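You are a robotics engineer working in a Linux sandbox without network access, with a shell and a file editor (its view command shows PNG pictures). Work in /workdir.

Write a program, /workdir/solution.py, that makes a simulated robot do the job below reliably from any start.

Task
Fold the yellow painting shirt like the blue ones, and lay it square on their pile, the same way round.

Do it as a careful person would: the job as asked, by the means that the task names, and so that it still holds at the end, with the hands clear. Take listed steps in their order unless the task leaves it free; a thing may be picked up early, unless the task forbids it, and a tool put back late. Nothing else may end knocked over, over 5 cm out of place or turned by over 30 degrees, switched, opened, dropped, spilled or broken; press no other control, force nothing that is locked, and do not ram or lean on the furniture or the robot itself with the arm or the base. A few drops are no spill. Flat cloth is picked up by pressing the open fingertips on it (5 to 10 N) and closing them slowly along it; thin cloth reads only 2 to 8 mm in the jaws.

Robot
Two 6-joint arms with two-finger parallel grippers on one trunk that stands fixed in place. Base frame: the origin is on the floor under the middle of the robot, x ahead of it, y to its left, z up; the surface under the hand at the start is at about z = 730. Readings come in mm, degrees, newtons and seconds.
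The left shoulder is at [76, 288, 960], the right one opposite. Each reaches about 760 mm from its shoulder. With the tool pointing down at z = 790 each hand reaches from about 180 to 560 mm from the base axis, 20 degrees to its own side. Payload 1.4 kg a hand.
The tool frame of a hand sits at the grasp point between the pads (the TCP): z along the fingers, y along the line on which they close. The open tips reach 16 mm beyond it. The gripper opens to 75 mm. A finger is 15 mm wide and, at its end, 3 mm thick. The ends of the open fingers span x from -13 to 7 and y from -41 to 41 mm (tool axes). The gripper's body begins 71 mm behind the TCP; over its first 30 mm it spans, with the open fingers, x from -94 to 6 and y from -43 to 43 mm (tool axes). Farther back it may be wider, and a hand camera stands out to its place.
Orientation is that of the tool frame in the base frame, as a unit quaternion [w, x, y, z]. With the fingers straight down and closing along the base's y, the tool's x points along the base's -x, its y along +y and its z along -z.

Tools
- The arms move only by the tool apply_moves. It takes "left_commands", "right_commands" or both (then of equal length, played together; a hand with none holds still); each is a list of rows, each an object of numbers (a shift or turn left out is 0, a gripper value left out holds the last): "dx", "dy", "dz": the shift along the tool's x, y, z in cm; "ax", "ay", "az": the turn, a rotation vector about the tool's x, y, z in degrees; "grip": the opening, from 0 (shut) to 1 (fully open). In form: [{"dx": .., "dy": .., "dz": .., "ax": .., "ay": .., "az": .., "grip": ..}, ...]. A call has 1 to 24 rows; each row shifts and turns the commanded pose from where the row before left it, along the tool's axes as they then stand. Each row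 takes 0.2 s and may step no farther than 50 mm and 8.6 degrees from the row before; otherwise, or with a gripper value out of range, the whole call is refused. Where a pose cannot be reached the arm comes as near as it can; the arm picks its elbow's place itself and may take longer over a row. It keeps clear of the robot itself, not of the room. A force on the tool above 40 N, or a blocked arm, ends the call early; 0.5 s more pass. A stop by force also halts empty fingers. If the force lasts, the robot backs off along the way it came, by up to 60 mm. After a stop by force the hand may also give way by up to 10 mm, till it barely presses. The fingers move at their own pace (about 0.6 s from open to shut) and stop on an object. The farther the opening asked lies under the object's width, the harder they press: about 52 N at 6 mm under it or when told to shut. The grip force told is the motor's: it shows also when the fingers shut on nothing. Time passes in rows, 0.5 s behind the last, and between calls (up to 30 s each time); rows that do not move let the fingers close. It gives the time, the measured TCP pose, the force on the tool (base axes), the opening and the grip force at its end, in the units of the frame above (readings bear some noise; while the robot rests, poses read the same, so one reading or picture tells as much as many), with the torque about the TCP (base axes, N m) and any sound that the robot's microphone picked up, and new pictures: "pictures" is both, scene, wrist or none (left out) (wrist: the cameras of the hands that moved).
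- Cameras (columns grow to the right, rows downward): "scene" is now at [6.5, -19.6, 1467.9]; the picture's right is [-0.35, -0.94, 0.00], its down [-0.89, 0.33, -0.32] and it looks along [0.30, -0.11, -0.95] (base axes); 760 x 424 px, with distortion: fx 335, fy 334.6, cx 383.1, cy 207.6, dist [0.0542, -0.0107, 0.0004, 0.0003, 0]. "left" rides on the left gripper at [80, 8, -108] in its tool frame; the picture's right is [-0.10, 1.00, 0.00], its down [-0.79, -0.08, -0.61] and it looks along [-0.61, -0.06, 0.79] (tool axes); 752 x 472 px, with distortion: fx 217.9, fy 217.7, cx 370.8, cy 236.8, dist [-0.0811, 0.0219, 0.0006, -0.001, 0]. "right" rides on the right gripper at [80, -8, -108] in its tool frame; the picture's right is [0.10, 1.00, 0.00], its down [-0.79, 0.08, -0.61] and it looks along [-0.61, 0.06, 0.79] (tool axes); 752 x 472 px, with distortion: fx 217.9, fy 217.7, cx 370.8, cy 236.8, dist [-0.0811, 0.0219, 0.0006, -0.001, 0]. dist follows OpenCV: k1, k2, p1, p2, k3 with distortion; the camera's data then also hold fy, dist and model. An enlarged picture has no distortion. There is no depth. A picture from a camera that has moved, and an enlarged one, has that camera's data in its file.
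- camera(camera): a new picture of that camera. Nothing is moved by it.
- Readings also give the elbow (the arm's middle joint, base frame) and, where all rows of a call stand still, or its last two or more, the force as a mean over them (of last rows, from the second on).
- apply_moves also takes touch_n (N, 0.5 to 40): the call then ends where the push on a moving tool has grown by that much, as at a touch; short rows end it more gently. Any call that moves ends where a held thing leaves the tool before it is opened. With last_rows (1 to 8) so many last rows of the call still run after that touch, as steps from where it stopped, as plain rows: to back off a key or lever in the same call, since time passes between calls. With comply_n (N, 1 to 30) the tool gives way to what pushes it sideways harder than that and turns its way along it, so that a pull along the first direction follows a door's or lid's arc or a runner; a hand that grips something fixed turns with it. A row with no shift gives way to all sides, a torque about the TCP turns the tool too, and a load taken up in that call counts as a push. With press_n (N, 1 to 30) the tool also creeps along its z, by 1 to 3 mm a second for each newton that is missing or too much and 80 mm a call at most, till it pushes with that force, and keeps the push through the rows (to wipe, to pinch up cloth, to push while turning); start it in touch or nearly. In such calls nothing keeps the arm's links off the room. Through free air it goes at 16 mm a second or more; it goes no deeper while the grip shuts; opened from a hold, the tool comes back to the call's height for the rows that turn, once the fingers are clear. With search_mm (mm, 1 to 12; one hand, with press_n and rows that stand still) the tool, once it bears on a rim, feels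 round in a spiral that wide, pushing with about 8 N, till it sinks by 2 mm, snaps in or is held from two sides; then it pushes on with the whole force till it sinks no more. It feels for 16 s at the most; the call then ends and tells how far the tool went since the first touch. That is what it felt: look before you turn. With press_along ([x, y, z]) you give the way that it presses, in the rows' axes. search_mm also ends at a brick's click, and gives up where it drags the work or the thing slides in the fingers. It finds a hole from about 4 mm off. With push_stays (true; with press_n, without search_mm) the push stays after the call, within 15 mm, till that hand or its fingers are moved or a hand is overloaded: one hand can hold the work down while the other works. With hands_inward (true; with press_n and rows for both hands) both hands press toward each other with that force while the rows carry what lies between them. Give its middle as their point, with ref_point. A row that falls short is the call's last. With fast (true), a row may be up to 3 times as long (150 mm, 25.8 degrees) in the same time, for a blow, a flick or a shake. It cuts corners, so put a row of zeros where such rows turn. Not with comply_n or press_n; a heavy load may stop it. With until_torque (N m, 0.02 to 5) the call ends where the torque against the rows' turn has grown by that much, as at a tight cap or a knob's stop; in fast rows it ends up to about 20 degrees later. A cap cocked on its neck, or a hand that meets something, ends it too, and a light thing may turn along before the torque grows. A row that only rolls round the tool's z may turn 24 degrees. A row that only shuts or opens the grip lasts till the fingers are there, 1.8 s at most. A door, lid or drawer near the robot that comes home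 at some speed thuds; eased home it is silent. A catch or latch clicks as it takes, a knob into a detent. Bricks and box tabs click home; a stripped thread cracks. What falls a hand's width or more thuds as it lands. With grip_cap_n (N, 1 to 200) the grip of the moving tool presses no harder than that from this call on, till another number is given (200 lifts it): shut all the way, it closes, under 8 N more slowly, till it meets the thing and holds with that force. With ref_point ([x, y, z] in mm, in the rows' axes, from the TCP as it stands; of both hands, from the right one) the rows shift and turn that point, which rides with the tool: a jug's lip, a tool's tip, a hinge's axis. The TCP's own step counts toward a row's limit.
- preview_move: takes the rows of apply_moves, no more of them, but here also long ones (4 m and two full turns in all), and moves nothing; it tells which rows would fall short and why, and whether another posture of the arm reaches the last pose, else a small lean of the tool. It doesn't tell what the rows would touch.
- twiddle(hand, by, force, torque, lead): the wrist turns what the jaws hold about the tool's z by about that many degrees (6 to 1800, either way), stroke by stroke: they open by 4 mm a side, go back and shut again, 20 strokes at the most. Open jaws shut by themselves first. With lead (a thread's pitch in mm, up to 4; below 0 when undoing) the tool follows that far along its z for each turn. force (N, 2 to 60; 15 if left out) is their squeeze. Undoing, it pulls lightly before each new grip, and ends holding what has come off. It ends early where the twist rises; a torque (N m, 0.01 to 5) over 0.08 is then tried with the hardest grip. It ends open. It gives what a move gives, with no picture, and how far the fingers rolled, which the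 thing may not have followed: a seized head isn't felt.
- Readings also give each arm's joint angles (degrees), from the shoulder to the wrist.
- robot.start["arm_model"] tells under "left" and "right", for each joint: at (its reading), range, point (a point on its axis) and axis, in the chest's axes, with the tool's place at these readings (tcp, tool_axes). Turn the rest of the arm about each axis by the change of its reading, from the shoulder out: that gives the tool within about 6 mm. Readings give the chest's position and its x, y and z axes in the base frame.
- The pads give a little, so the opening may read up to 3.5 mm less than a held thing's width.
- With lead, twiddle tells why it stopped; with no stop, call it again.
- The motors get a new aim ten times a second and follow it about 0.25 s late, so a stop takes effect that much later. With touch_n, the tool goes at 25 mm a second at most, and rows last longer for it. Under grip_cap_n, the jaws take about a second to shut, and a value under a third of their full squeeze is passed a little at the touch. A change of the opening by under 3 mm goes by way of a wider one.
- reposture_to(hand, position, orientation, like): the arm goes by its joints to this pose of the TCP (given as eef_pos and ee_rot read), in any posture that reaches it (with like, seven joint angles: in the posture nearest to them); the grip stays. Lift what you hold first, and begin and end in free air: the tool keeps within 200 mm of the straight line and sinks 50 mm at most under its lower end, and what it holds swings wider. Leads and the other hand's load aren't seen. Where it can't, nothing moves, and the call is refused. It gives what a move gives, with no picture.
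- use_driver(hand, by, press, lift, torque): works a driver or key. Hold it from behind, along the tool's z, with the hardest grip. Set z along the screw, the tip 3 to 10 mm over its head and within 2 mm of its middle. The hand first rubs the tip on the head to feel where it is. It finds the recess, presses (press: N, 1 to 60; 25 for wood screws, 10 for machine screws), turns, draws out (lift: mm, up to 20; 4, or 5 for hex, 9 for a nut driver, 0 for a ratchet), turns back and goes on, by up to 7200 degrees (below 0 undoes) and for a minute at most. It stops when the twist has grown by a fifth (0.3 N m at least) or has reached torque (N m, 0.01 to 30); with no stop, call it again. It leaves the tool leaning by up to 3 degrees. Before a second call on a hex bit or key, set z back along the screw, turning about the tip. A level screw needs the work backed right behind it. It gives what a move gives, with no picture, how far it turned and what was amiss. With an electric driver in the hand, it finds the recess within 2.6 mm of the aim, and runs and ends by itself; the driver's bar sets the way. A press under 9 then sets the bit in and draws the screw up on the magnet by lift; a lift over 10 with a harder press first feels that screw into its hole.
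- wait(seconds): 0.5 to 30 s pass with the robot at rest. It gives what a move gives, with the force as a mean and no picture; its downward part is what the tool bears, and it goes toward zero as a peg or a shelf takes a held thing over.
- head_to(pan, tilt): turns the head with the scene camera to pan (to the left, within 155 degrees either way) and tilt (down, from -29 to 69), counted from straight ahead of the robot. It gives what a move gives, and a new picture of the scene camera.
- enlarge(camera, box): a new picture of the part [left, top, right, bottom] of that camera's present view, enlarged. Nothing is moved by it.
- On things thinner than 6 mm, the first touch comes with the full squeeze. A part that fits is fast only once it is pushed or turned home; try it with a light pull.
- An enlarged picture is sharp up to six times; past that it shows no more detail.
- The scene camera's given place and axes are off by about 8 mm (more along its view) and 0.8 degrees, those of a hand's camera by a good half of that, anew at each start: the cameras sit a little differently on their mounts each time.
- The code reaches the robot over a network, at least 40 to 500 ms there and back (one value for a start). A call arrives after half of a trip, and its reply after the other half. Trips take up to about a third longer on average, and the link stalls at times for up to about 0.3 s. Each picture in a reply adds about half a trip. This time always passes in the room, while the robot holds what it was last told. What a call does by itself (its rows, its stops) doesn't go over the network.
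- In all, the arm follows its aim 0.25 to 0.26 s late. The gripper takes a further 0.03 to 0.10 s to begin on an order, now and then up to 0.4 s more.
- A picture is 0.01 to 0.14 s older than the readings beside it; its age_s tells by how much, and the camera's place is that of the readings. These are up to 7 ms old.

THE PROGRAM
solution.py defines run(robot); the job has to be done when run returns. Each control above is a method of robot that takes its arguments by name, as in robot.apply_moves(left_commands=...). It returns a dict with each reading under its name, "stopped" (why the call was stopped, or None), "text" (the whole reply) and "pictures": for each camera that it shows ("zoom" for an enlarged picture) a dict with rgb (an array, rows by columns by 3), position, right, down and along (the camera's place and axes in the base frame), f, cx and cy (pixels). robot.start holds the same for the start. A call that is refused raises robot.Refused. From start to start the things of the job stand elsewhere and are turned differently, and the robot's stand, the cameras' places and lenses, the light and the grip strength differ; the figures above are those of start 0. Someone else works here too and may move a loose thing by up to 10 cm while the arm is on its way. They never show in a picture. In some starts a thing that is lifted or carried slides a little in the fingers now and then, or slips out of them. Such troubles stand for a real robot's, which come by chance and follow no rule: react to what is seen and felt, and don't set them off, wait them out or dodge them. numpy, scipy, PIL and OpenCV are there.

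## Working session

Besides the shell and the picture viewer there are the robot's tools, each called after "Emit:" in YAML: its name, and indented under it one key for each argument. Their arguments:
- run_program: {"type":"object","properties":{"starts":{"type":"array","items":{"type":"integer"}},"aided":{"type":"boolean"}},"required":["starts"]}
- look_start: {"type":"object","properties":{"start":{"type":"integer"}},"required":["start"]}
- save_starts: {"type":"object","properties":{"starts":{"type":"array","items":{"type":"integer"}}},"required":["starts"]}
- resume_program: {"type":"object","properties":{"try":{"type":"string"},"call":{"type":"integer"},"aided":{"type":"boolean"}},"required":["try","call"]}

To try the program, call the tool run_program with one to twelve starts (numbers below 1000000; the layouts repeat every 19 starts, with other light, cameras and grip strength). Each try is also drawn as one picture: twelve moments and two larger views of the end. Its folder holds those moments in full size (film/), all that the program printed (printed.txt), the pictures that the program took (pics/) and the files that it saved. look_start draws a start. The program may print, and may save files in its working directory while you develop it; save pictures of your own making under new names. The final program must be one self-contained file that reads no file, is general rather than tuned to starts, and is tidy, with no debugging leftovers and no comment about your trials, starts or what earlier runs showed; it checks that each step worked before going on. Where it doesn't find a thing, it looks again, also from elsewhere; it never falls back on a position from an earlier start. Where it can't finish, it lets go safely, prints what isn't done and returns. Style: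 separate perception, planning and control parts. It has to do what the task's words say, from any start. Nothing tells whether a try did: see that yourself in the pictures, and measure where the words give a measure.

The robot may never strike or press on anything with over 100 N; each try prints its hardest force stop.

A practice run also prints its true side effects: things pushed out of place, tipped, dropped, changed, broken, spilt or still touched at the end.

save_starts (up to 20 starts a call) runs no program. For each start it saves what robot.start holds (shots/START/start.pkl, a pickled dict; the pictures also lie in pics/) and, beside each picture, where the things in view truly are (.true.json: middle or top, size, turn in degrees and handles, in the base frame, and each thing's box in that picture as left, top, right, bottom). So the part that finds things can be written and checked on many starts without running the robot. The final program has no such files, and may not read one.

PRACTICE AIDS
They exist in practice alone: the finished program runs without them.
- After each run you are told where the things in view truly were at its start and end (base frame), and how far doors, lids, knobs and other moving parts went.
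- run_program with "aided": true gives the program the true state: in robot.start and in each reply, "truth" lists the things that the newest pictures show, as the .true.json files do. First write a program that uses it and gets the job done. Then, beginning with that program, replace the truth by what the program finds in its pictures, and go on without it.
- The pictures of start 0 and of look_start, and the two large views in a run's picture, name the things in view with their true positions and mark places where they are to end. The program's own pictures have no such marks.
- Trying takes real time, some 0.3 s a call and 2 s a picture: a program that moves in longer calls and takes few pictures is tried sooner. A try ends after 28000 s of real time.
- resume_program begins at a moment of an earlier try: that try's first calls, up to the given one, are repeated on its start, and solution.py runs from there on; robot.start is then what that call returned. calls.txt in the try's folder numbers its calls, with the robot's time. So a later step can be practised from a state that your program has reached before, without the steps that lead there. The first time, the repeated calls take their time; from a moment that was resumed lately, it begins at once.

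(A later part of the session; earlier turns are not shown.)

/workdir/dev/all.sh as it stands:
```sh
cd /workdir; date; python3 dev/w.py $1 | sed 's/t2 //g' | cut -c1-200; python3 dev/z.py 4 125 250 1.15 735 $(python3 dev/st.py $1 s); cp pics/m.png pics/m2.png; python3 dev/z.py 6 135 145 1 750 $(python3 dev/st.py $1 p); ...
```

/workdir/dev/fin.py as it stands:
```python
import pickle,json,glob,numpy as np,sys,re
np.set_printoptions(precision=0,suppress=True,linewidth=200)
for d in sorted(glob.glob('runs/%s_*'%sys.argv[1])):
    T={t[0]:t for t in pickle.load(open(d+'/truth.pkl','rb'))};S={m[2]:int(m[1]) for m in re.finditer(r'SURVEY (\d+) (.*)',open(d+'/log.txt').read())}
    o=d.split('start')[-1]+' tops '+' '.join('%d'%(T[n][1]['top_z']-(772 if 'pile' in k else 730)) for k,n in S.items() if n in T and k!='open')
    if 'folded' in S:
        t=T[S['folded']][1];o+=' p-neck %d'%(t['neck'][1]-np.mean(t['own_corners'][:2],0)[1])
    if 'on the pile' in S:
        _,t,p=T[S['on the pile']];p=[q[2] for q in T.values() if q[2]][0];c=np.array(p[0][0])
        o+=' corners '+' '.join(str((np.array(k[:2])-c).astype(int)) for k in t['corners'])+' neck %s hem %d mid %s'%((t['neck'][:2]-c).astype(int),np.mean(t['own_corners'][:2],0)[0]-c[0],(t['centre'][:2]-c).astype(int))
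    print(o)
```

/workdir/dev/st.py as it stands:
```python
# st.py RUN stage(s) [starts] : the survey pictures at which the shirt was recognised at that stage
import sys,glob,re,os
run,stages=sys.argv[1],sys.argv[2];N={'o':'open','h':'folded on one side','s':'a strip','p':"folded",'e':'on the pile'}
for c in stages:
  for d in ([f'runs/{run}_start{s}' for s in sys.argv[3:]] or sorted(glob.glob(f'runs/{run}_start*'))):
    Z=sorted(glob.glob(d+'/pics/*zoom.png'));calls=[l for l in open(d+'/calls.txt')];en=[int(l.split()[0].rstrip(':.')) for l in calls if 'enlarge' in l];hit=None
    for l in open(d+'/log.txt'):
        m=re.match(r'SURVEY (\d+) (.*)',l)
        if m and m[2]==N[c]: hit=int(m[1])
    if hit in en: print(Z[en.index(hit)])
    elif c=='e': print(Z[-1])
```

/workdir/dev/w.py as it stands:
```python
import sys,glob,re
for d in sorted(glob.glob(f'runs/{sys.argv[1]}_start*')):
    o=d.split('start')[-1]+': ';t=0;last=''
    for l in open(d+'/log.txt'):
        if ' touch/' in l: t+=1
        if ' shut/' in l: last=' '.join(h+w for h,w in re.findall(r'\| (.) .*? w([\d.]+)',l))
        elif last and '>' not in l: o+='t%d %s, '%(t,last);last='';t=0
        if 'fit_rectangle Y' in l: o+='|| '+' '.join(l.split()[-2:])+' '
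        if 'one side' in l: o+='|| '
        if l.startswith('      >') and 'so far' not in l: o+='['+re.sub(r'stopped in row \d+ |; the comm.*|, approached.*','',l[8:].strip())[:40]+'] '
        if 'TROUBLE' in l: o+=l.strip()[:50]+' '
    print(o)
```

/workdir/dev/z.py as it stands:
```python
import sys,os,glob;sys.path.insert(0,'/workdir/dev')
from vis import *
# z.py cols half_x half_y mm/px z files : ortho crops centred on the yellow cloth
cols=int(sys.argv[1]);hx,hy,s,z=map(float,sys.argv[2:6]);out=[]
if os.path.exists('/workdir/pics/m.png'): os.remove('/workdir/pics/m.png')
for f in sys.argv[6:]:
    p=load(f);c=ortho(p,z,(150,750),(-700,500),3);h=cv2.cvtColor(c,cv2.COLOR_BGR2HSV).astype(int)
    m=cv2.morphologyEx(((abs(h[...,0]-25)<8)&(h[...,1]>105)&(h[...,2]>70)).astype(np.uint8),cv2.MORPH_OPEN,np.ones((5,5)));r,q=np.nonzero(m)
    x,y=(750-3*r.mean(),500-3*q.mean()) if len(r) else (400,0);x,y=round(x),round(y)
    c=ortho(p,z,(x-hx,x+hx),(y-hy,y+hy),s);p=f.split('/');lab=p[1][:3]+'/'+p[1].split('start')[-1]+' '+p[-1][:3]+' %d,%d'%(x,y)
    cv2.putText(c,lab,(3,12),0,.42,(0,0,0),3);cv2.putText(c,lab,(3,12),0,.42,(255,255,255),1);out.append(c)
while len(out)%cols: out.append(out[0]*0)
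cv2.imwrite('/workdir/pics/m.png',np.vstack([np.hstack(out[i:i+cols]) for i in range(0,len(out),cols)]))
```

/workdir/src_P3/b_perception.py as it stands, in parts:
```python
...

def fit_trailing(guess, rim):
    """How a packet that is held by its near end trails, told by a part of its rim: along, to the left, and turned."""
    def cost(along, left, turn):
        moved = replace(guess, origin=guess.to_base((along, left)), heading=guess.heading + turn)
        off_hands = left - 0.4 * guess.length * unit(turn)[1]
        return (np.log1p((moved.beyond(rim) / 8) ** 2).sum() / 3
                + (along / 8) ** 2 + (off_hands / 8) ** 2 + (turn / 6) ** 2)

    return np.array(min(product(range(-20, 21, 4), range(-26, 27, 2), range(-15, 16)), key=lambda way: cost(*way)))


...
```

Emit:
run_program:
  starts: [124,125,126,127,128,129,130,131,134,138,140,150]
  aided: true

```text
start 124: the program ran to its end; ended at 203 s after 88 calls; force stops 0; side effects: none; picture: runs/027_start124/film.png
truly, at the start (base frame, mm): yellow painting shirt middle [447.0, 97.0, 732.0], its own corners (two of the hem, then the upper outer ends) [[247.0, 300.0, 732.0], [191.0, -29.0, 732.0], [518.0, -171.0, 733.0], [602.0, 326.0, 733.0]], the middle of its top edge [647.0, 63.0, 732.0], 100% lying open; folded painting shirt middle [358.0, -333.0, 761.0], turned -89.0 degrees; folded painting shirt middle [356.0, -330.0, 740.0], turned -91.0 degrees
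truly, at the end (base frame, mm): yellow painting shirt middle [338.0, -335.0, 784.0], its own corners (two of the hem, then the upper outer ends) [[413.0, -323.0, 780.0], [420.0, -353.0, 781.0], [389.0, -292.0, 782.0], [292.0, -289.0, 794.0]], the middle of its top edge [462.0, -344.0, 773.0], 27% lying open; folded painting shirt middle [358.0, -333.0, 761.0], turned -89.0 degrees; folded painting shirt middle [356.0, -330.0, 740.0], turned -91.0 degrees
truly, parts that move: door lever turns from 0 (shut) to 40 (open) degrees: -0 at the start, -0 to -0 on the way, -0 at the end
Done: the shirt lies folded on the pile.

start 125: the program ran to its end; ended at 180 s after 88 calls; force stops 0; side effects: none; picture: runs/027_start125/film.png
truly, at the start (base frame, mm): yellow painting shirt middle [443.0, 35.0, 732.0], its own corners (two of the hem, then the upper outer ends) [[226.0, 220.0, 732.0], [199.0, -112.0, 732.0], [537.0, -225.0, 733.0], [578.0, 278.0, 733.0]], the middle of its top edge [645.0, 19.0, 732.0], 100% lying open; folded painting shirt middle [358.0, -383.0, 761.0], turned -89.0 degrees; folded painting shirt middle [356.0, -380.0, 740.0], turned -91.0 degrees
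truly, at the end (base frame, mm): yellow painting shirt middle [343.0, -390.0, 784.0], its own corners (two of the hem, then the upper outer ends) [[417.0, -361.0, 786.0], [407.0, -430.0, 783.0], [399.0, -341.0, 785.0], [281.0, -319.0, 782.0]], the middle of its top edge [473.0, -400.0, 773.0], 29% lying open; folded painting shirt middle [358.0, -383.0, 761.0], turned -89.0 degrees; folded painting shirt middle [356.0, -380.0, 740.0], turned -91.0 degrees
truly, parts that move: door lever turns from 0 (shut) to 40 (open) degrees: -0 at the start, -0 to -0 on the way, -0 at the end
Done: the shirt lies folded on the pile.

start 126: the program ran to its end; ended at 207 s after 88 calls; force stops 0; side effects: none; picture: runs/027_start126/film.png
truly, at the start (base frame, mm): yellow painting shirt middle [443.0, -54.0, 732.0], its own corners (two of the hem, then the upper outer ends) [[187.0, 71.0, 732.0], [243.0, -257.0, 732.0], [599.0, -283.0, 733.0], [513.0, 214.0, 733.0]], the middle of its top edge [643.0, -20.0, 732.0], 100% lying open; folded painting shirt middle [358.0, -483.0, 761.0], turned -89.0 degrees; folded painting shirt middle [356.0, -480.0, 740.0], turned -91.0 degrees
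truly, at the end (base frame, mm): yellow painting shirt middle [347.0, -478.0, 784.0], its own corners (two of the hem, then the upper outer ends) [[426.0, -463.0, 780.0], [430.0, -489.0, 783.0], [402.0, -441.0, 792.0], [331.0, -454.0, 781.0]], the middle of its top edge [464.0, -489.0, 773.0], 28% lying open; folded painting shirt middle [358.0, -483.0, 761.0], turned -89.0 degrees; folded painting shirt middle [356.0, -480.0, 740.0], turned -91.0 degrees
truly, parts that move: door lever turns from 0 (shut) to 40 (open) degrees: -0 at the start, -0 to -0 on the way, -0 at the end
Done: the shirt lies folded on the pile.

start 127: the program ran to its end; ended at 182 s after 87 calls; force stops 0; side effects: none; picture: runs/027_start127/film.png
truly, at the start (base frame, mm): yellow painting shirt middle [414.0, 172.0, 732.0], its own corners (two of the hem, then the upper outer ends) [[189.0, 347.0, 732.0], [176.0, 15.0, 732.0], [519.0, -85.0, 733.0], [539.0, 419.0, 733.0]], the middle of its top edge [617.0, 164.0, 732.0], 100% lying open; folded painting shirt middle [308.0, -333.0, 761.0], turned -89.0 degrees; folded painting shirt middle [306.0, -330.0, 740.0], turned -91.0 degrees
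truly, at the end (base frame, mm): yellow painting shirt middle [286.0, -333.0, 784.0], its own corners (two of the hem, then the upper outer ends) [[369.0, -314.0, 781.0], [376.0, -335.0, 785.0], [314.0, -317.0, 776.0], [257.0, -300.0, 780.0]], the middle of its top edge [398.0, -324.0, 773.0], 28% lying open; folded painting shirt middle [308.0, -333.0, 761.0], turned -89.0 degrees; folded painting shirt middle [306.0, -330.0, 740.0], turned -91.0 degrees
truly, parts that move: door lever turns from 0 (shut) to 40 (open) degrees: -0 at the start, -0 to -0 on the way, -0 at the end
Done: the shirt lies folded on the pile.

start 128: the program ran to its end; ended at 202 s after 89 calls; force stops 0; side effects: none; picture: runs/027_start128/film.png
truly, at the start (base frame, mm): yellow painting shirt middle [470.0, 62.0, 732.0], its own corners (two of the hem, then the upper outer ends) [[217.0, 193.0, 732.0], [265.0, -136.0, 732.0], [620.0, -171.0, 733.0], [547.0, 328.0, 733.0]], the middle of its top edge [671.0, 91.0, 732.0], 100% lying open; folded painting shirt middle [358.0, -383.0, 761.0], turned -89.0 degrees; folded painting shirt middle [356.0, -380.0, 740.0], turned -91.0 degrees
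truly, at the end (base frame, mm): yellow painting shirt middle [343.0, -381.0, 783.0], its own corners (two of the hem, then the upper outer ends) [[419.0, -336.0, 782.0], [432.0, -386.0, 781.0], [385.0, -334.0, 792.0], [365.0, -382.0, 777.0]], the middle of its top edge [456.0, -385.0, 773.0], 28% lying open; folded painting shirt middle [358.0, -383.0, 761.0], turned -89.0 degrees; folded painting shirt middle [356.0, -380.0, 740.0], turned -91.0 degrees
truly, parts that move: door lever turns from 0 (shut) to 40 (open) degrees: -0 at the start, -0 to -0 on the way, -0 at the end
Done: the shirt lies folded on the pile.

start 129: the program ran to its end; ended at 189 s after 94 calls; force stops 0; side effects: none; picture: runs/027_start129/film.png
truly, at the start (base frame, mm): yellow painting shirt middle [409.0, 33.0, 732.0], its own corners (two of the hem, then the upper outer ends) [[184.0, 208.0, 732.0], [171.0, -125.0, 732.0], [514.0, -224.0, 733.0], [534.0, 280.0, 733.0]], the middle of its top edge [612.0, 25.0, 732.0], 100% lying open; folded painting shirt middle [358.0, -433.0, 761.0], turned -89.0 degrees; folded painting shirt middle [356.0, -430.0, 740.0], turned -91.0 degrees
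truly, at the end (base frame, mm): yellow painting shirt middle [343.0, -434.0, 784.0], its own corners (two of the hem, then the upper outer ends) [[414.0, -413.0, 781.0], [416.0, -477.0, 786.0], [390.0, -375.0, 788.0], [374.0, -465.0, 777.0]], the middle of its top edge [464.0, -447.0, 773.0], 28% lying open; folded painting shirt middle [358.0, -433.0, 761.0], turned -89.0 degrees; folded painting shirt middle [356.0, -430.0, 740.0], turned -91.0 degrees
truly, parts that move: door lever turns from 0 (shut) to 40 (open) degrees: -0 at the start, -0 to -0 on the way, -0 at the end
Done: the shirt lies folded on the pile.

start 130: the program ran to its end; ended at 180 s after 88 calls; force stops 0; side effects: none; picture: runs/027_start130/film.png
truly, at the start (base frame, mm): yellow painting shirt middle [502.0, 52.0, 732.0], its own corners (two of the hem, then the upper outer ends) [[302.0, 255.0, 732.0], [246.0, -73.0, 732.0], [572.0, -216.0, 732.0], [658.0, 281.0, 733.0]], the middle of its top edge [702.0, 17.0, 732.0], 100% lying open; folded painting shirt middle [408.0, -383.0, 761.0], turned -89.0 degrees; folded painting shirt middle [406.0, -380.0, 740.0], turned -91.0 degrees
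truly, at the end (base frame, mm): yellow painting shirt middle [397.0, -386.0, 783.0], its own corners (two of the hem, then the upper outer ends) [[485.0, -375.0, 782.0], [482.0, -440.0, 783.0], [448.0, -346.0, 788.0], [423.0, -395.0, 776.0]], the middle of its top edge [507.0, -388.0, 773.0], 29% lying open; folded painting shirt middle [408.0, -383.0, 761.0], turned -89.0 degrees; folded painting shirt middle [406.0, -380.0, 740.0], turned -91.0 degrees
truly, parts that move: door lever turns from 0 (shut) to 40 (open) degrees: -0 at the start, -0 to -0 on the way, -0 at the end
Done: the shirt lies folded on the pile.

start 131: the program ran to its end; ended at 188 s after 88 calls; force stops 0; side effects: none; picture: runs/027_start131/film.png
truly, at the start (base frame, mm): yellow painting shirt middle [460.0, 155.0, 732.0], its own corners (two of the hem, then the upper outer ends) [[240.0, 336.0, 732.0], [219.0, 4.0, 732.0], [559.0, -104.0, 733.0], [591.0, 400.0, 733.0]], the middle of its top edge [663.0, 143.0, 732.0], 100% lying open; folded painting shirt middle [358.0, -333.0, 761.0], turned -89.0 degrees; folded painting shirt middle [356.0, -330.0, 740.0], turned -91.0 degrees
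truly, at the end (base frame, mm): yellow painting shirt middle [339.0, -340.0, 783.0], its own corners (two of the hem, then the upper outer ends) [[413.0, -326.0, 780.0], [421.0, -358.0, 782.0], [389.0, -317.0, 784.0], [318.0, -279.0, 788.0]], the middle of its top edge [461.0, -346.0, 773.0], 30% lying open; folded painting shirt middle [358.0, -333.0, 761.0], turned -89.0 degrees; folded painting shirt middle [356.0, -330.0, 740.0], turned -91.0 degrees
truly, parts that move: door lever turns from 0 (shut) to 40 (open) degrees: -0 at the start, -0 to -0 on the way, -0 at the end
Done: the shirt lies folded on the pile.

start 134: the program ran to its end; ended at 191 s after 88 calls; force stops 0; side effects: none; picture: runs/027_start134/film.png
truly, at the start (base frame, mm): yellow painting shirt middle [416.0, 80.0, 732.0], its own corners (two of the hem, then the upper outer ends) [[196.0, 262.0, 732.0], [174.0, -70.0, 732.0], [514.0, -179.0, 733.0], [547.0, 324.0, 733.0]], the middle of its top edge [619.0, 67.0, 732.0], 100% lying open; folded painting shirt middle [308.0, -383.0, 761.0], turned -89.0 degrees; folded painting shirt middle [306.0, -380.0, 740.0], turned -91.0 degrees
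truly, at the end (base frame, mm): yellow painting shirt middle [286.0, -379.0, 785.0], its own corners (two of the hem, then the upper outer ends) [[365.0, -354.0, 783.0], [373.0, -394.0, 781.0], [333.0, -337.0, 798.0], [267.0, -342.0, 780.0]], the middle of its top edge [406.0, -386.0, 773.0], 27% lying open; folded painting shirt middle [308.0, -383.0, 761.0], turned -89.0 degrees; folded painting shirt middle [306.0, -380.0, 740.0], turned -91.0 degrees; door lever middle [-11.0, 601.0, 1021.0], turned to -0.0 degrees (shut 0.0, open 40.0)
truly, parts that move: door lever turns from 0 (shut) to 40 (open) degrees: -0 at the start, -0 to -0 on the way, -0 at the end
Done: the shirt lies folded on the pile.

start 138: the program ran to its end; ended at 213 s after 100 calls; force stops 0; side effects: none; picture: runs/027_start138/film.png
truly, at the start (base frame, mm): yellow painting shirt middle [488.0, 107.0, 732.0], its own corners (two of the hem, then the upper outer ends) [[242.0, 251.0, 732.0], [274.0, -80.0, 732.0], [626.0, -133.0, 733.0], [578.0, 369.0, 733.0]], the middle of its top edge [690.0, 127.0, 732.0], 100% lying open; folded painting shirt middle [408.0, -383.0, 761.0], turned -89.0 degrees; folded painting shirt middle [406.0, -380.0, 740.0], turned -91.0 degrees; door lever middle [89.0, 601.0, 1021.0], turned to -0.0 degrees (shut 0.0, open 40.0)
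truly, at the end (base frame, mm): yellow painting shirt middle [393.0, -387.0, 781.0], its own corners (two of the hem, then the upper outer ends) [[454.0, -384.0, 780.0], [464.0, -407.0, 779.0], [452.0, -344.0, 782.0], [329.0, -281.0, 733.0]], the middle of its top edge [520.0, -366.0, 768.0], 32% lying open; folded painting shirt middle [401.0, -387.0, 761.0], turned -89.0 degrees; folded painting shirt middle [405.0, -381.0, 740.0], turned -91.0 degrees
truly, parts that move: door lever turns from 0 (shut) to 40 (open) degrees: -0 at the start, -0 to -0 on the way, -0 at the end
Not done: the shirt is on the pile, but its size differs from the pile's by 48 mm and an edge is off the pile's by 31 mm

start 140: the program ran to its end; ended at 182 s after 88 calls; force stops 0; side effects: none; picture: runs/027_start140/film.png
truly, at the start (base frame, mm): yellow painting shirt middle [420.0, 84.0, 732.0], its own corners (two of the hem, then the upper outer ends) [[179.0, 237.0, 732.0], [199.0, -96.0, 732.0], [549.0, -161.0, 733.0], [520.0, 343.0, 733.0]], the middle of its top edge [623.0, 96.0, 732.0], 100% lying open; folded painting shirt middle [358.0, -383.0, 761.0], turned -89.0 degrees; folded painting shirt middle [356.0, -380.0, 740.0], turned -91.0 degrees
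truly, at the end (base frame, mm): yellow painting shirt middle [339.0, -388.0, 784.0], its own corners (two of the hem, then the upper outer ends) [[417.0, -376.0, 780.0], [419.0, -404.0, 783.0], [380.0, -384.0, 777.0], [320.0, -317.0, 780.0]], the middle of its top edge [455.0, -398.0, 773.0], 30% lying open; folded painting shirt middle [358.0, -383.0, 761.0], turned -89.0 degrees; folded painting shirt middle [356.0, -380.0, 740.0], turned -91.0 degrees
truly, parts that move: door lever turns from 0 (shut) to 40 (open) degrees: -0 at the start, -0 to -0 on the way, -0 at the end
Done: the shirt lies folded on the pile.

start 150: the program ran to its end; ended at 170 s after 88 calls; force stops 0; side effects: none; picture: runs/027_start150/film.png
truly, at the start (base frame, mm): yellow painting shirt middle [460.0, 156.0, 732.0], its own corners (two of the hem, then the upper outer ends) [[240.0, 336.0, 732.0], [219.0, 4.0, 732.0], [559.0, -103.0, 733.0], [590.0, 400.0, 733.0]], the middle of its top edge [663.0, 143.0, 732.0], 100% lying open; folded painting shirt middle [358.0, -333.0, 761.0], turned -89.0 degrees; folded painting shirt middle [356.0, -330.0, 740.0], turned -91.0 degrees
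truly, at the end (base frame, mm): yellow painting shirt middle [340.0, -343.0, 783.0], its own corners (two of the hem, then the upper outer ends) [[423.0, -308.0, 780.0], [442.0, -335.0, 779.0], [375.0, -300.0, 786.0], [362.0, -320.0, 779.0]], the middle of its top edge [440.0, -353.0, 797.0], 27% lying open; folded painting shirt middle [358.0, -333.0, 761.0], turned -89.0 degrees; folded painting shirt middle [356.0, -330.0, 740.0], turned -91.0 degrees
truly, parts that move: door lever turns from 0 (shut) to 40 (open) degrees: -0 at the start, -0 to -0 on the way, -0 at the end
Not done: the shirt is on the pile, but an edge is off the pile's by 26 mm
```

```bash
cd /workdir && sh dev/all.sh 027; python3 dev/fin.py 027; for d in runs/027_*; do echo ${d: -3} $(grep -h "fit_trail" $d/log.txt | sed 's/fit_trailing//;s/(arr.*//'); done | tr '\n' ';'
```

```text
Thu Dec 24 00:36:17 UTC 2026
124: l4.3 r4.0, || || l3.3 r4.0, || h-99.6 424x179 l2.6 r4.0, || h88.7 214x185 l7.6 r7.6, || h-3.2 209x186 
125: l4.1 r3.5, || || l3.8 r2.4, || h-98.7 424x178 l3.0 r3.5, || h91.6 231x186 l7.0 r6.5, || h0.6 219x189 
126: l3.6 r3.2, || || l4.4 r3.6, || h-99.2 424x177 l3.2 r3.6, || h82.7 220x186 l8.0 r5.6, || h0.6 207x189 
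127: l3.2 r3.8, || || l3.5 r3.2, || h-98.5 418x180 l3.5 r2.6, || h78.5 210x195 l7.4 r5.8, || h1.3 201x188 
128: l4.2 r3.6, || || l3.8 r3.8, || h-98.7 425x179 l2.9 r3.6, || h83.3 214x188 l7.8 r4.6, || h2.9 207x184 
129: l3.6 r3.4, || || l3.1 r3.9, || h-102.7 422x175 l0.0 r4.4, l2.9, || h80.4 225x182 l7.0 r6.5, || h-0.9 215x181 
130: l4.1 r3.7, || || l3.3 r3.7, || h-100.1 425x180 l2.2 r2.6, || h81.3 213x194 l6.7 r7.8, || h-0.7 204x197 
131: l4.0 r2.9, || || l3.4 r3.0, || h-101.6 424x179 l3.5 r3.2, || h86.8 226x193 l7.2 r7.3, || h-0.7 212x193 
134: l3.6 r3.4, || || l3.8 r1.9, || h-101.7 419x178 l3.2 r4.1, || h80.4 219x188 l7.2 r6.7, || h2.2 211x190 
138: l3.0 r3.6, || || l3.3 r2.4, || h-97.8 424x179 l3.6 r4.2, || h90.4 233x212 l1.5 r6.3, l2.7, l3.9, || h0.5 203x237 
140: l4.0 r3.2, || || l3.2 r2.3, || h-97.1 420x188 l2.5 r2.6, || h85.0 211x201 l7.2 r7.2, || h0.3 206x205 
150: l4.2 r3.4, || || l3.8 r4.0, || h-102.7 417x173 l2.3 r4.6, || h83.7 202x191 l6.3 r5.5, || h5.3 199x191 
124 tops 24 36 57 44 p-neck 42 corners [  91 -102] [108  41] [-98  92] [-107  -83] neck [104 -11] hem 58 mid [-20  -2]
125 tops 24 32 54 46 p-neck 69 corners [-114  -82] [108 -96] [84 78] [-105   77] neck [115 -17] hem 54 mid [-15  -7]
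126 tops 23 31 37 42 p-neck 42 corners [ 92 -99] [84 96] [-92  97] [-105  -75] neck [106  -6] hem 70 mid [-11   5]
127 tops 21 43 42 41 p-neck 24 corners [-107  -92] [ 76 -92] [ 60 100] [-107   88] neck [90  9] hem 64 mid [-22   0]
128 tops 23 29 43 33 p-neck 29 corners [-103  -86] [ 91 -85] [80 98] [-107   89] neck [98 -2] hem 67 mid [-15   2]
129 tops 31 34 35 35 p-neck 55 corners [ 89 -93] [101  80] [-94  94] [-110  -83] neck [106 -14] hem 57 mid [-15  -1]
130 tops 24 32 34 35 p-neck 42 corners [-109  -83] [  89 -101] [86 97] [-94  92] neck [99 -5] hem 75 mid [-11  -3]
131 tops 31 45 43 35 p-neck 54 corners [-113  -89] [  90 -109] [99 67] [-103   89] neck [103 -13] hem 59 mid [-19  -7]
134 tops 23 47 38 37 p-neck 36 corners [-109  -78] [ 94 -83] [81 87] [-113   85] neck [98 -3] hem 61 mid [-22   4]
138 tops 23 33 59 47 p-neck 82 corners [118 -82] [112  68] [-90 122] [-106 -102] neck [112  17] hem 51 mid [-15  -4]
140 tops 26 53 44 38 p-neck 32 corners [  82 -102] [84 89] [-106   92] [-114  -88] neck [ 97 -15] hem 60 mid [-19  -5]
150 tops 24 38 43 33 p-neck -8 corners [ -95 -108] [  90 -102] [61 98] [-103   73] neck [ 82 -20] hem 74 mid [-18 -10]
124 [-4 4 5] n73;125 [-12 -2 1] n84;126 [-8 2 5] n94;127 [-12 6 2] n59;128 [-8 14 6] n87;129 [-4 2 5] n93;130 [-4 -2 1] n64;131 [-12 0 -1] n113;134 [-4 4 4] n43;138 [-20 6 8] n81;140 [-4 0 1] n95;150 [-4 18 0] n115;
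```

View /workdir/pics/m.png

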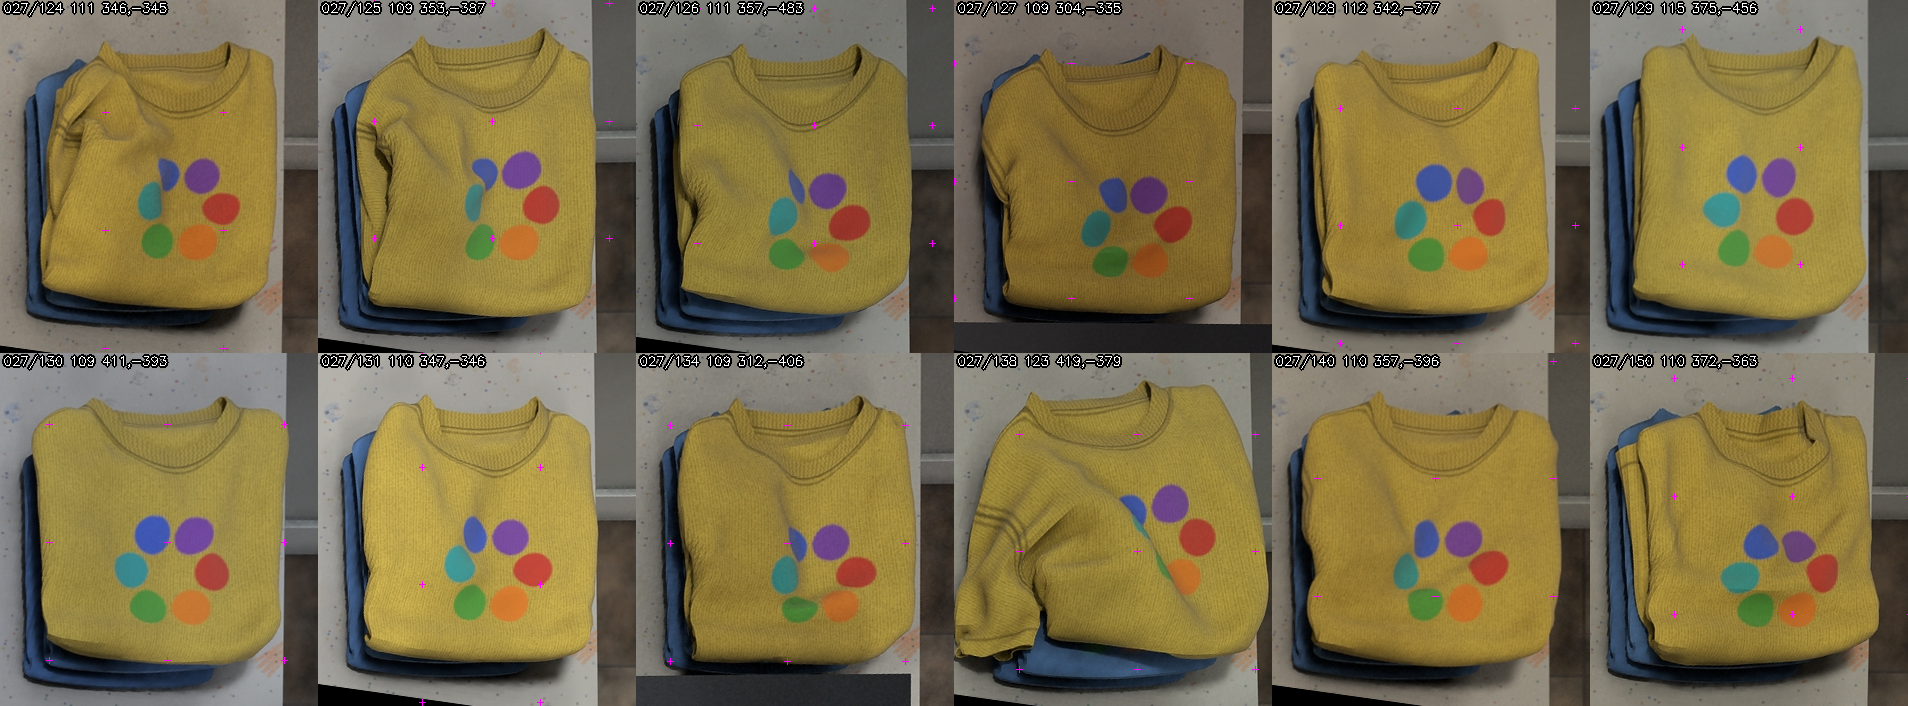

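View /workdir/pics/m2.png

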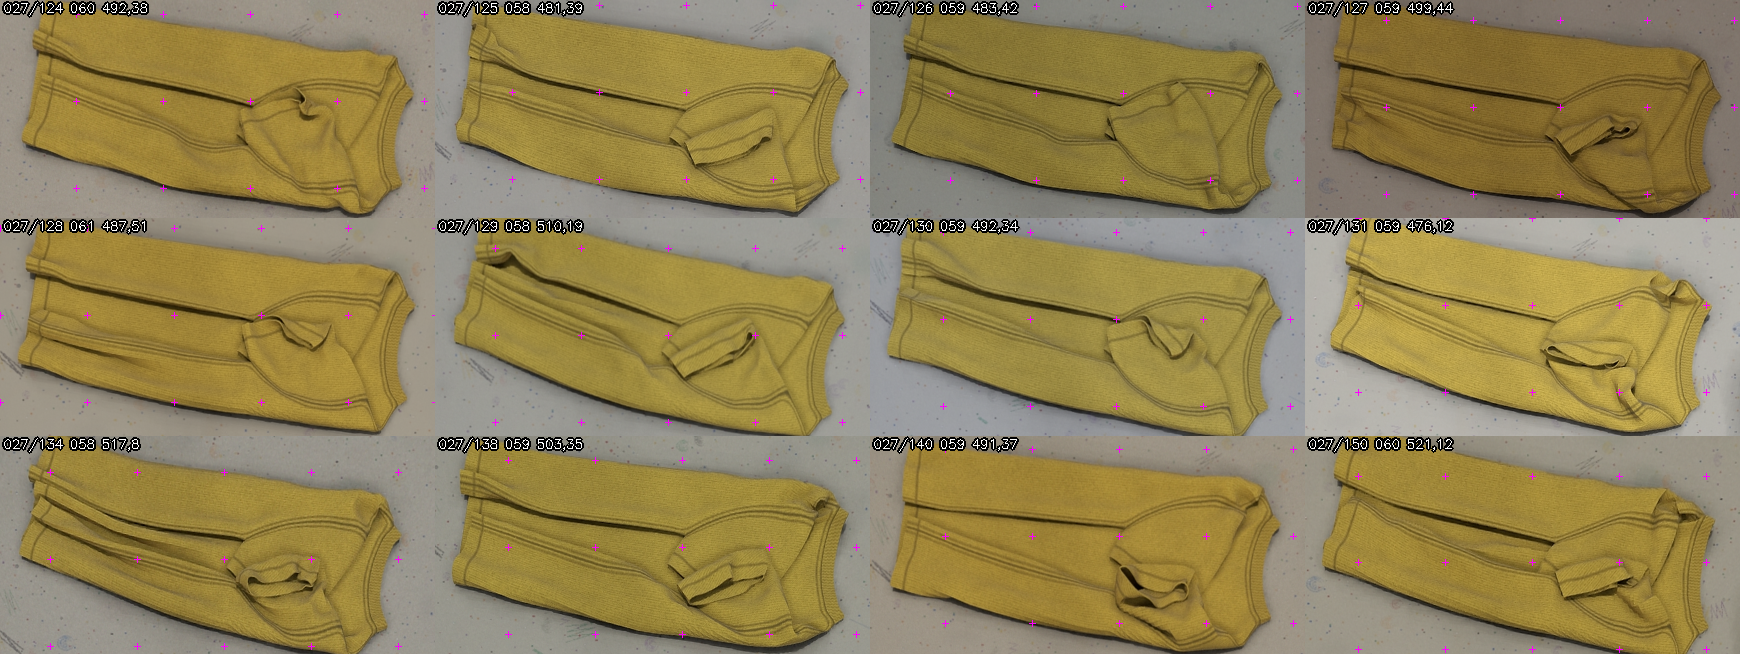

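View /workdir/pics/m1.png

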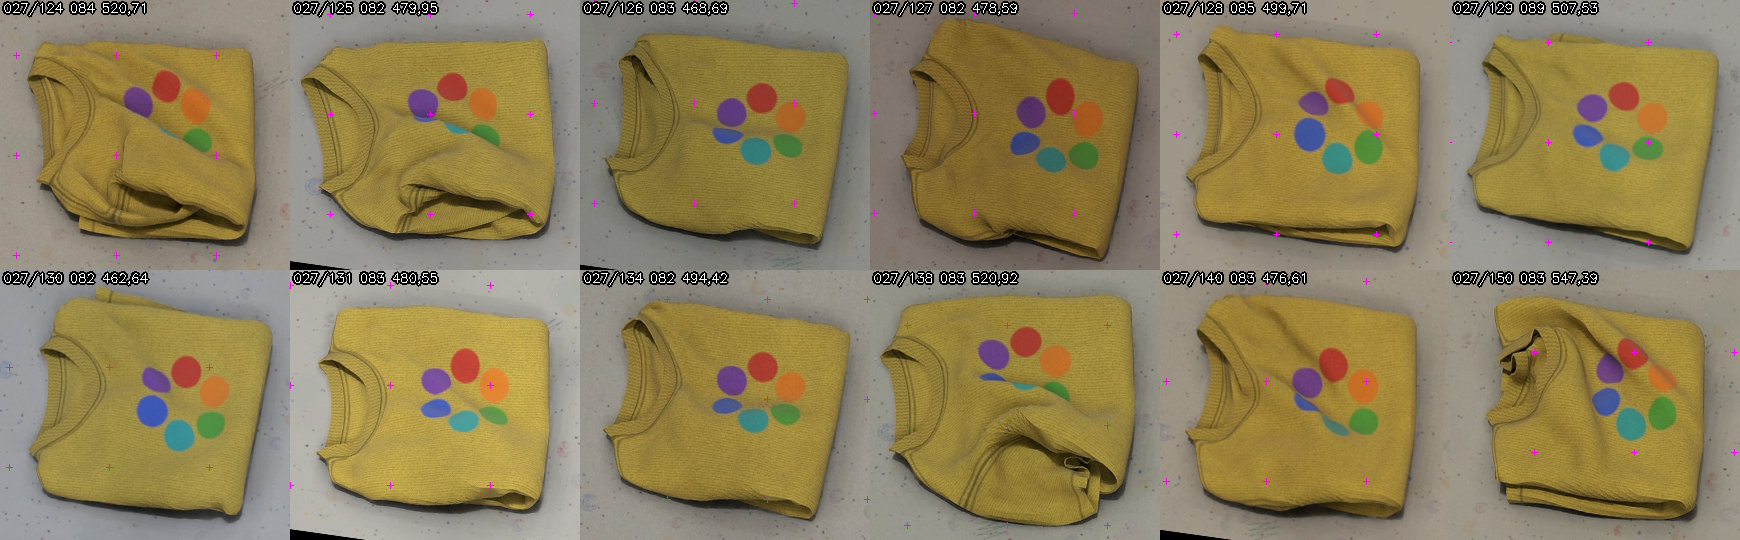

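```bash
cd /workdir && ls && ls src dev && cat dev/var.py dev/build.sh dev/tail.py && wc -l src/* && cat src/a*.py
```

```text
dev
pics
runs
shots
solution.py
src
src_F
src_P1
src_P2
src_P3
start0
dev:
all.sh
build.sh
c22.py
cal.py
camerr.py
cr.py
dry.py
dry2.py
dryall.sh
dryflow.py
e1.py
e10.py
e2.py
e3.py
e4.py
e5.py
e6.py
e7.py
e8.py
e9.py
ed.py
f22.py
fin.py
g22.py
held.py
hv.py
ik.py
kin.py
lib0.py
lv.py
m.py
mod.py
o.py
ov.py
pc.py
pick.sh
plan0.py
re20.py
seen.py
selfc.py
selffit.py
st.py
sz.py
t1.py
t2.py
t3.py
t4.py
t5.py
t6.py
t7.py
tail.py
tr.py
var.py
var21.py
vis.py
w.py
w.sh
z.py

src:
a_head.py
b_perception.py
c_planning.py
d_control.py
_A={}
_B=dict(FLAP_YAWS={LEFT:(0,0),RIGHT:(178,198)},FLAP_INSETS={LEFT:(24,19),RIGHT:(2,35)},FLAP_ENDS={LEFT:(-76,12),RIGHT:(-44,20)})
_VARIANTS={i:(_A,_B)[i%2] for i in range(19)}
cd /workdir; cat src/a_head.py src/b_perception.py src/c_planning.py src/d_control.py > solution.py
if [ "$1" != final ]; then cat dev/tail.py dev/var.py >> solution.py; fi


# ---------------- development wrapper
np.set_printoptions(precision=1,suppress=True,linewidth=200)
_LOG=[]
def _log(*a): _LOG.append(' '.join(map(str,a)))
_HEM=[(174.5,-93.5),(185,96),(240.5,8.5),(258.5,13.5),(209,-4),(258,85.5),(198.5,-24),(189,70.5),(230,50.5),(187.5,108),(219,135.5),(212.5,54),(215,-93),(183,181),(241,28.5),(177.5,41.5),(274,91),(229.5,170),(249,53)]
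class _Spy:
    def __init__(s,r): s.r=r;s.start=r.start;s.Refused=r.Refused;s.n=0;s.T=[]
    def __getattr__(s,name):
        def f(**k):
            import sys
            r=getattr(s.r,name)(**k);s.n+=1;fr=sys._getframe(1);tags=[]
            while fr and len(tags)<7: tags.append(fr.f_code.co_name);fr=fr.f_back
            tags=[t for t in tags if t not in('play','go_through','follow','run','<dictcomp>','<genexpr>','<listcomp>','_pr','_l','_s')][:2]
            if name=='apply_moves':
                _log(s.n,'%.0fs'%r['t'],'/'.join(tags),*[f"| {h[0]} {np.round(r[h+'_eef_pos'])} F{np.round(r[h+'_contact_force'])} w{r[h+'_width']}" for h in BOTH if h+'_commands' in k])
                for l in r['text'].split('\n'):
                    if not l.startswith(('t:','left_','right_','chest','head pan','right joints','left joints','pictures','stops so far')): _log('      >',l[:200])
            if name=='enlarge':
                for t in r.get('truth',[]):
                    if 'yellow' in t['name']: s.T.append((s.n,t,[(u['centre'][:2],u['yaw']) for u in r['truth'] if 'folded' in u['name'] and u['centre'][2]>750]))
            return r
        return f
def _wrap(name,show):
    g=globals()[name]
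    def f(*a,**k):
        r=g(*a,**k);_log('    ',name,show(r,*a));return r
    globals()[name]=f
_wrap('locate_hand',lambda r,v,g,*a:'%s %s q%.2f'%(r[0].tip-g.tip,Rotation.from_matrix(r[0].axes@g.axes.T).as_rotvec(degrees=True),r[1]))
_wrap('fit_rectangle',lambda r,s,*a:'%s %s h%.1f %.0fx%.0f'%('Y' if s.hue==YELLOW_HUE else 'B',r.origin,r.heading,r.length,r.width))
_wrap('fit_cut',lambda r,*a:'%s h%.1f s%.3f q%.2f'%(r[0].origin,r[0].heading,r[1],r[2]))
_wrap('camera_shift',lambda r,*a:r)
_survey=Job.survey
_STATE=None
def _s(self,*a):
    global _STATE
    r=self.rig
    if _STATE:
        r.scene_shift=np.array(_STATE[0])
        for h,v in zip(BOTH,_STATE[1]): e=r.errors[h];e.causes,e.camera=map(np.array,v);e.known=True;e.spread=np.diag([.2]*6+[1]*3)**2
        _STATE=None
    v=_survey(self,*a)
    try: _log('_STATE=',[r.scene_shift.round(1).tolist(),[[e.causes.round(2).tolist(),e.camera.round(1).tolist()] for e in r.errors.values()]])
    except Exception: pass
    if v: _log('SURVEY',r.robot.n,v.stage)
    return v
Job.survey=_s
_lg=Rig.let_go;_PICS=True
def _l(self,*a,**k):
    if _PICS:
        for h in BOTH: self.robot.camera(camera=h)
        _log('HELD',self.robot.n)
    return _lg(self,*a,**k)
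Rig.let_go=_l
_pd=Rig.put_down
def _p(self):
    import sys;_log('TROUBLE',sys.exc_info()[1]);return _pd(self)
Rig.put_down=_p
_SEEN=[];_sight=Rig.sight;_lh=locate_hand;_CUR={}
def _sg(self,hand,shape,pressed=None):
    _CUR.update(q=self.reply[hand+'_joint angles'],hand=hand,shape=shape,read=self.read(hand),pressed=pressed);return _sight(self,hand,shape)
def locate_hand(view,guess,shape,balls,doubt):
    r=_lh(view,guess,shape,balls,doubt);v=dict(view.__dict__);v['rgb']=cv2.imencode('.png',view.rgb)[1]
    _SEEN.append(dict(q=_CUR['q'],hand=_CUR['hand'],pressed=_CUR['pressed'],read=(_CUR['read'].tip,_CUR['read'].axes),view=v,guess=(guess.tip,guess.axes),shape=(shape.hue,shape.heights,[shape.outline],shape.holes),balls=balls,doubt=doubt));return r
Rig.sight=_sg
_pf=Rig.touch
def _pr(self,grips,*a):
    r=_pf(self,grips,*a);_log('     miss',*[(self.true(h).tip-k.tip) for h,k in grips.items()],'elbow',*[self.reply[h+'_joint angles'][3] for h in grips]);return r
Rig.touch=_pr
_wrap('fit_trailing',lambda r,g,rim:'%s n%d %s'%(r,len(rim),(g.origin,round(g.heading,1),round(g.length),round(g.width))))
_wrap('recognise_shirt',lambda r,*a:r and (r.stage,int(r.shape.area)))
_run=run
def run(robot):
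    import pickle,traceback
    y=[t for t in robot.start.get('truth',[]) if 'yellow' in t['name']]
    if y:
        lay=int(np.linalg.norm(np.array(_HEM)-np.mean(y[0]['own_corners'][:2],0)[:2],axis=1).argmin());v=_VARIANTS.get(lay,{});globals().update(v);_log('layout',lay)
    spy=_Spy(robot)
    try: _run(spy)
    except Exception: _log(traceback.format_exc());print(traceback.format_exc()[-300:])
    finally:
        if hasattr(robot,'twiddle'): open('log.txt','w').write('\n'.join(_LOG)+'\n');pickle.dump(spy.T,open('truth.pkl','wb'));pickle.dump(_SEEN,open('seen.pkl','wb'))
_wrap('side_edges',lambda r,*a:r)
  115 src/a_head.py
  323 src/b_perception.py
  472 src/c_planning.py
  369 src/d_control.py
 1279 total
"""Fold the yellow shirt like the blue ones and lay it square on their pile.

The job takes four holds, each with both hands:
1. The shirt is lifted by its right fold line and laid out face down, that side on its back.
2. The other side is turned onto the back, which leaves a strip.
3. The shoulders are turned over onto the hem, which leaves a packet, collar and print on top.
4. The packet is taken by its fold and drawn onto the pile.
Before each hold the hands clear the view, and what is seen of the shirt decides what comes next.

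Lengths are in mm and angles in degrees, in the base frame unless said otherwise.
"""
from contextlib import suppress
from dataclasses import dataclass, field, replace
from itertools import product

import cv2
import numpy as np
from scipy import ndimage
from scipy.optimize import least_squares
from scipy.spatial.transform import Rotation, Slerp

LEFT, RIGHT = "left", "right"
BOTH = (LEFT, RIGHT)

TABLE_Z = 730.0
CLOTH_Z = TABLE_Z + 2
PILE_TOP = TABLE_Z + 42

# The plate that carries the arms, as two opposite corners.
PLATE = np.array([[-60.0, -400.0, 868.0], [160.0, 400.0, 893.0]])

# The left half of the shirt's cut: distance from the hem, distance from the middle line.
HALF_CUT = np.array([(0, 166.5), (264, 166.5), (248, 204), (340, 262), (400, 163),
                     (436, 70), (451, 54), (439, 32), (435, 0)])
SHIRT_CUT = np.vstack([HALF_CUT, HALF_CUT[-2::-1] * [1, -1]])


class Trouble(Exception):
    """A step did not come out as it should."""


# ======================================================================================
# Geometry
# ======================================================================================

def unit(angle):
    """The horizontal direction with this heading."""
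    return np.array([np.cos(np.radians(angle)), np.sin(np.radians(angle))])


def heading_of(vector):
    return float(np.degrees(np.arctan2(vector[1], vector[0])))


def wrap(angle):
    return (angle + 180) % 360 - 180


def at(point, z):
    return np.array([point[0], point[1], z], float)


@dataclass
class Frame:
    """A place and a heading on the table; coordinates are (along, to the left)."""
    origin: np.ndarray
    heading: float

    @property
    def axes(self):
        return np.array([unit(self.heading), unit(self.heading + 90)])

    def to_base(self, points):
        return self.origin + np.asarray(points, float) @ self.axes

    def to_own(self, points):
        return (np.asarray(points, float) - self.origin) @ self.axes.T


@dataclass
class Rectangle(Frame):
    """A frame in the middle of something oblong."""
    length: float
    width: float

    def beyond(self, points):
        """How far points lie outside the sides; below zero inside."""
        return (abs(self.to_own(points)) - [self.length / 2, self.width / 2]).max(-1)

    def surroundings(self, margin):
        half = np.array([self.length, self.width]) / 2 + margin
        return self.to_base(half * [(1, 1), (1, -1), (-1, -1), (-1, 1)])


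TIP_IN_TOOL = np.array([-3.0, 0.0, 16.0])


@dataclass
class Pose:
    """The point between the fingertips, and the tool's axes as columns."""
    tip: np.ndarray
    axes: np.ndarray

    @property
    def tcp(self):
        return self.tip - self.axes @ TIP_IN_TOOL

    def raised(self, height):
        return Pose(self.tip + (0, 0, height), self.axes)

    def less(self, other):
        """The shift and the turn that lead from the other pose to this."""
        return np.r_[self.tip - other.tip, Rotation.from_matrix(self.axes @ other.axes.T).as_rotvec(degrees=True)]
```

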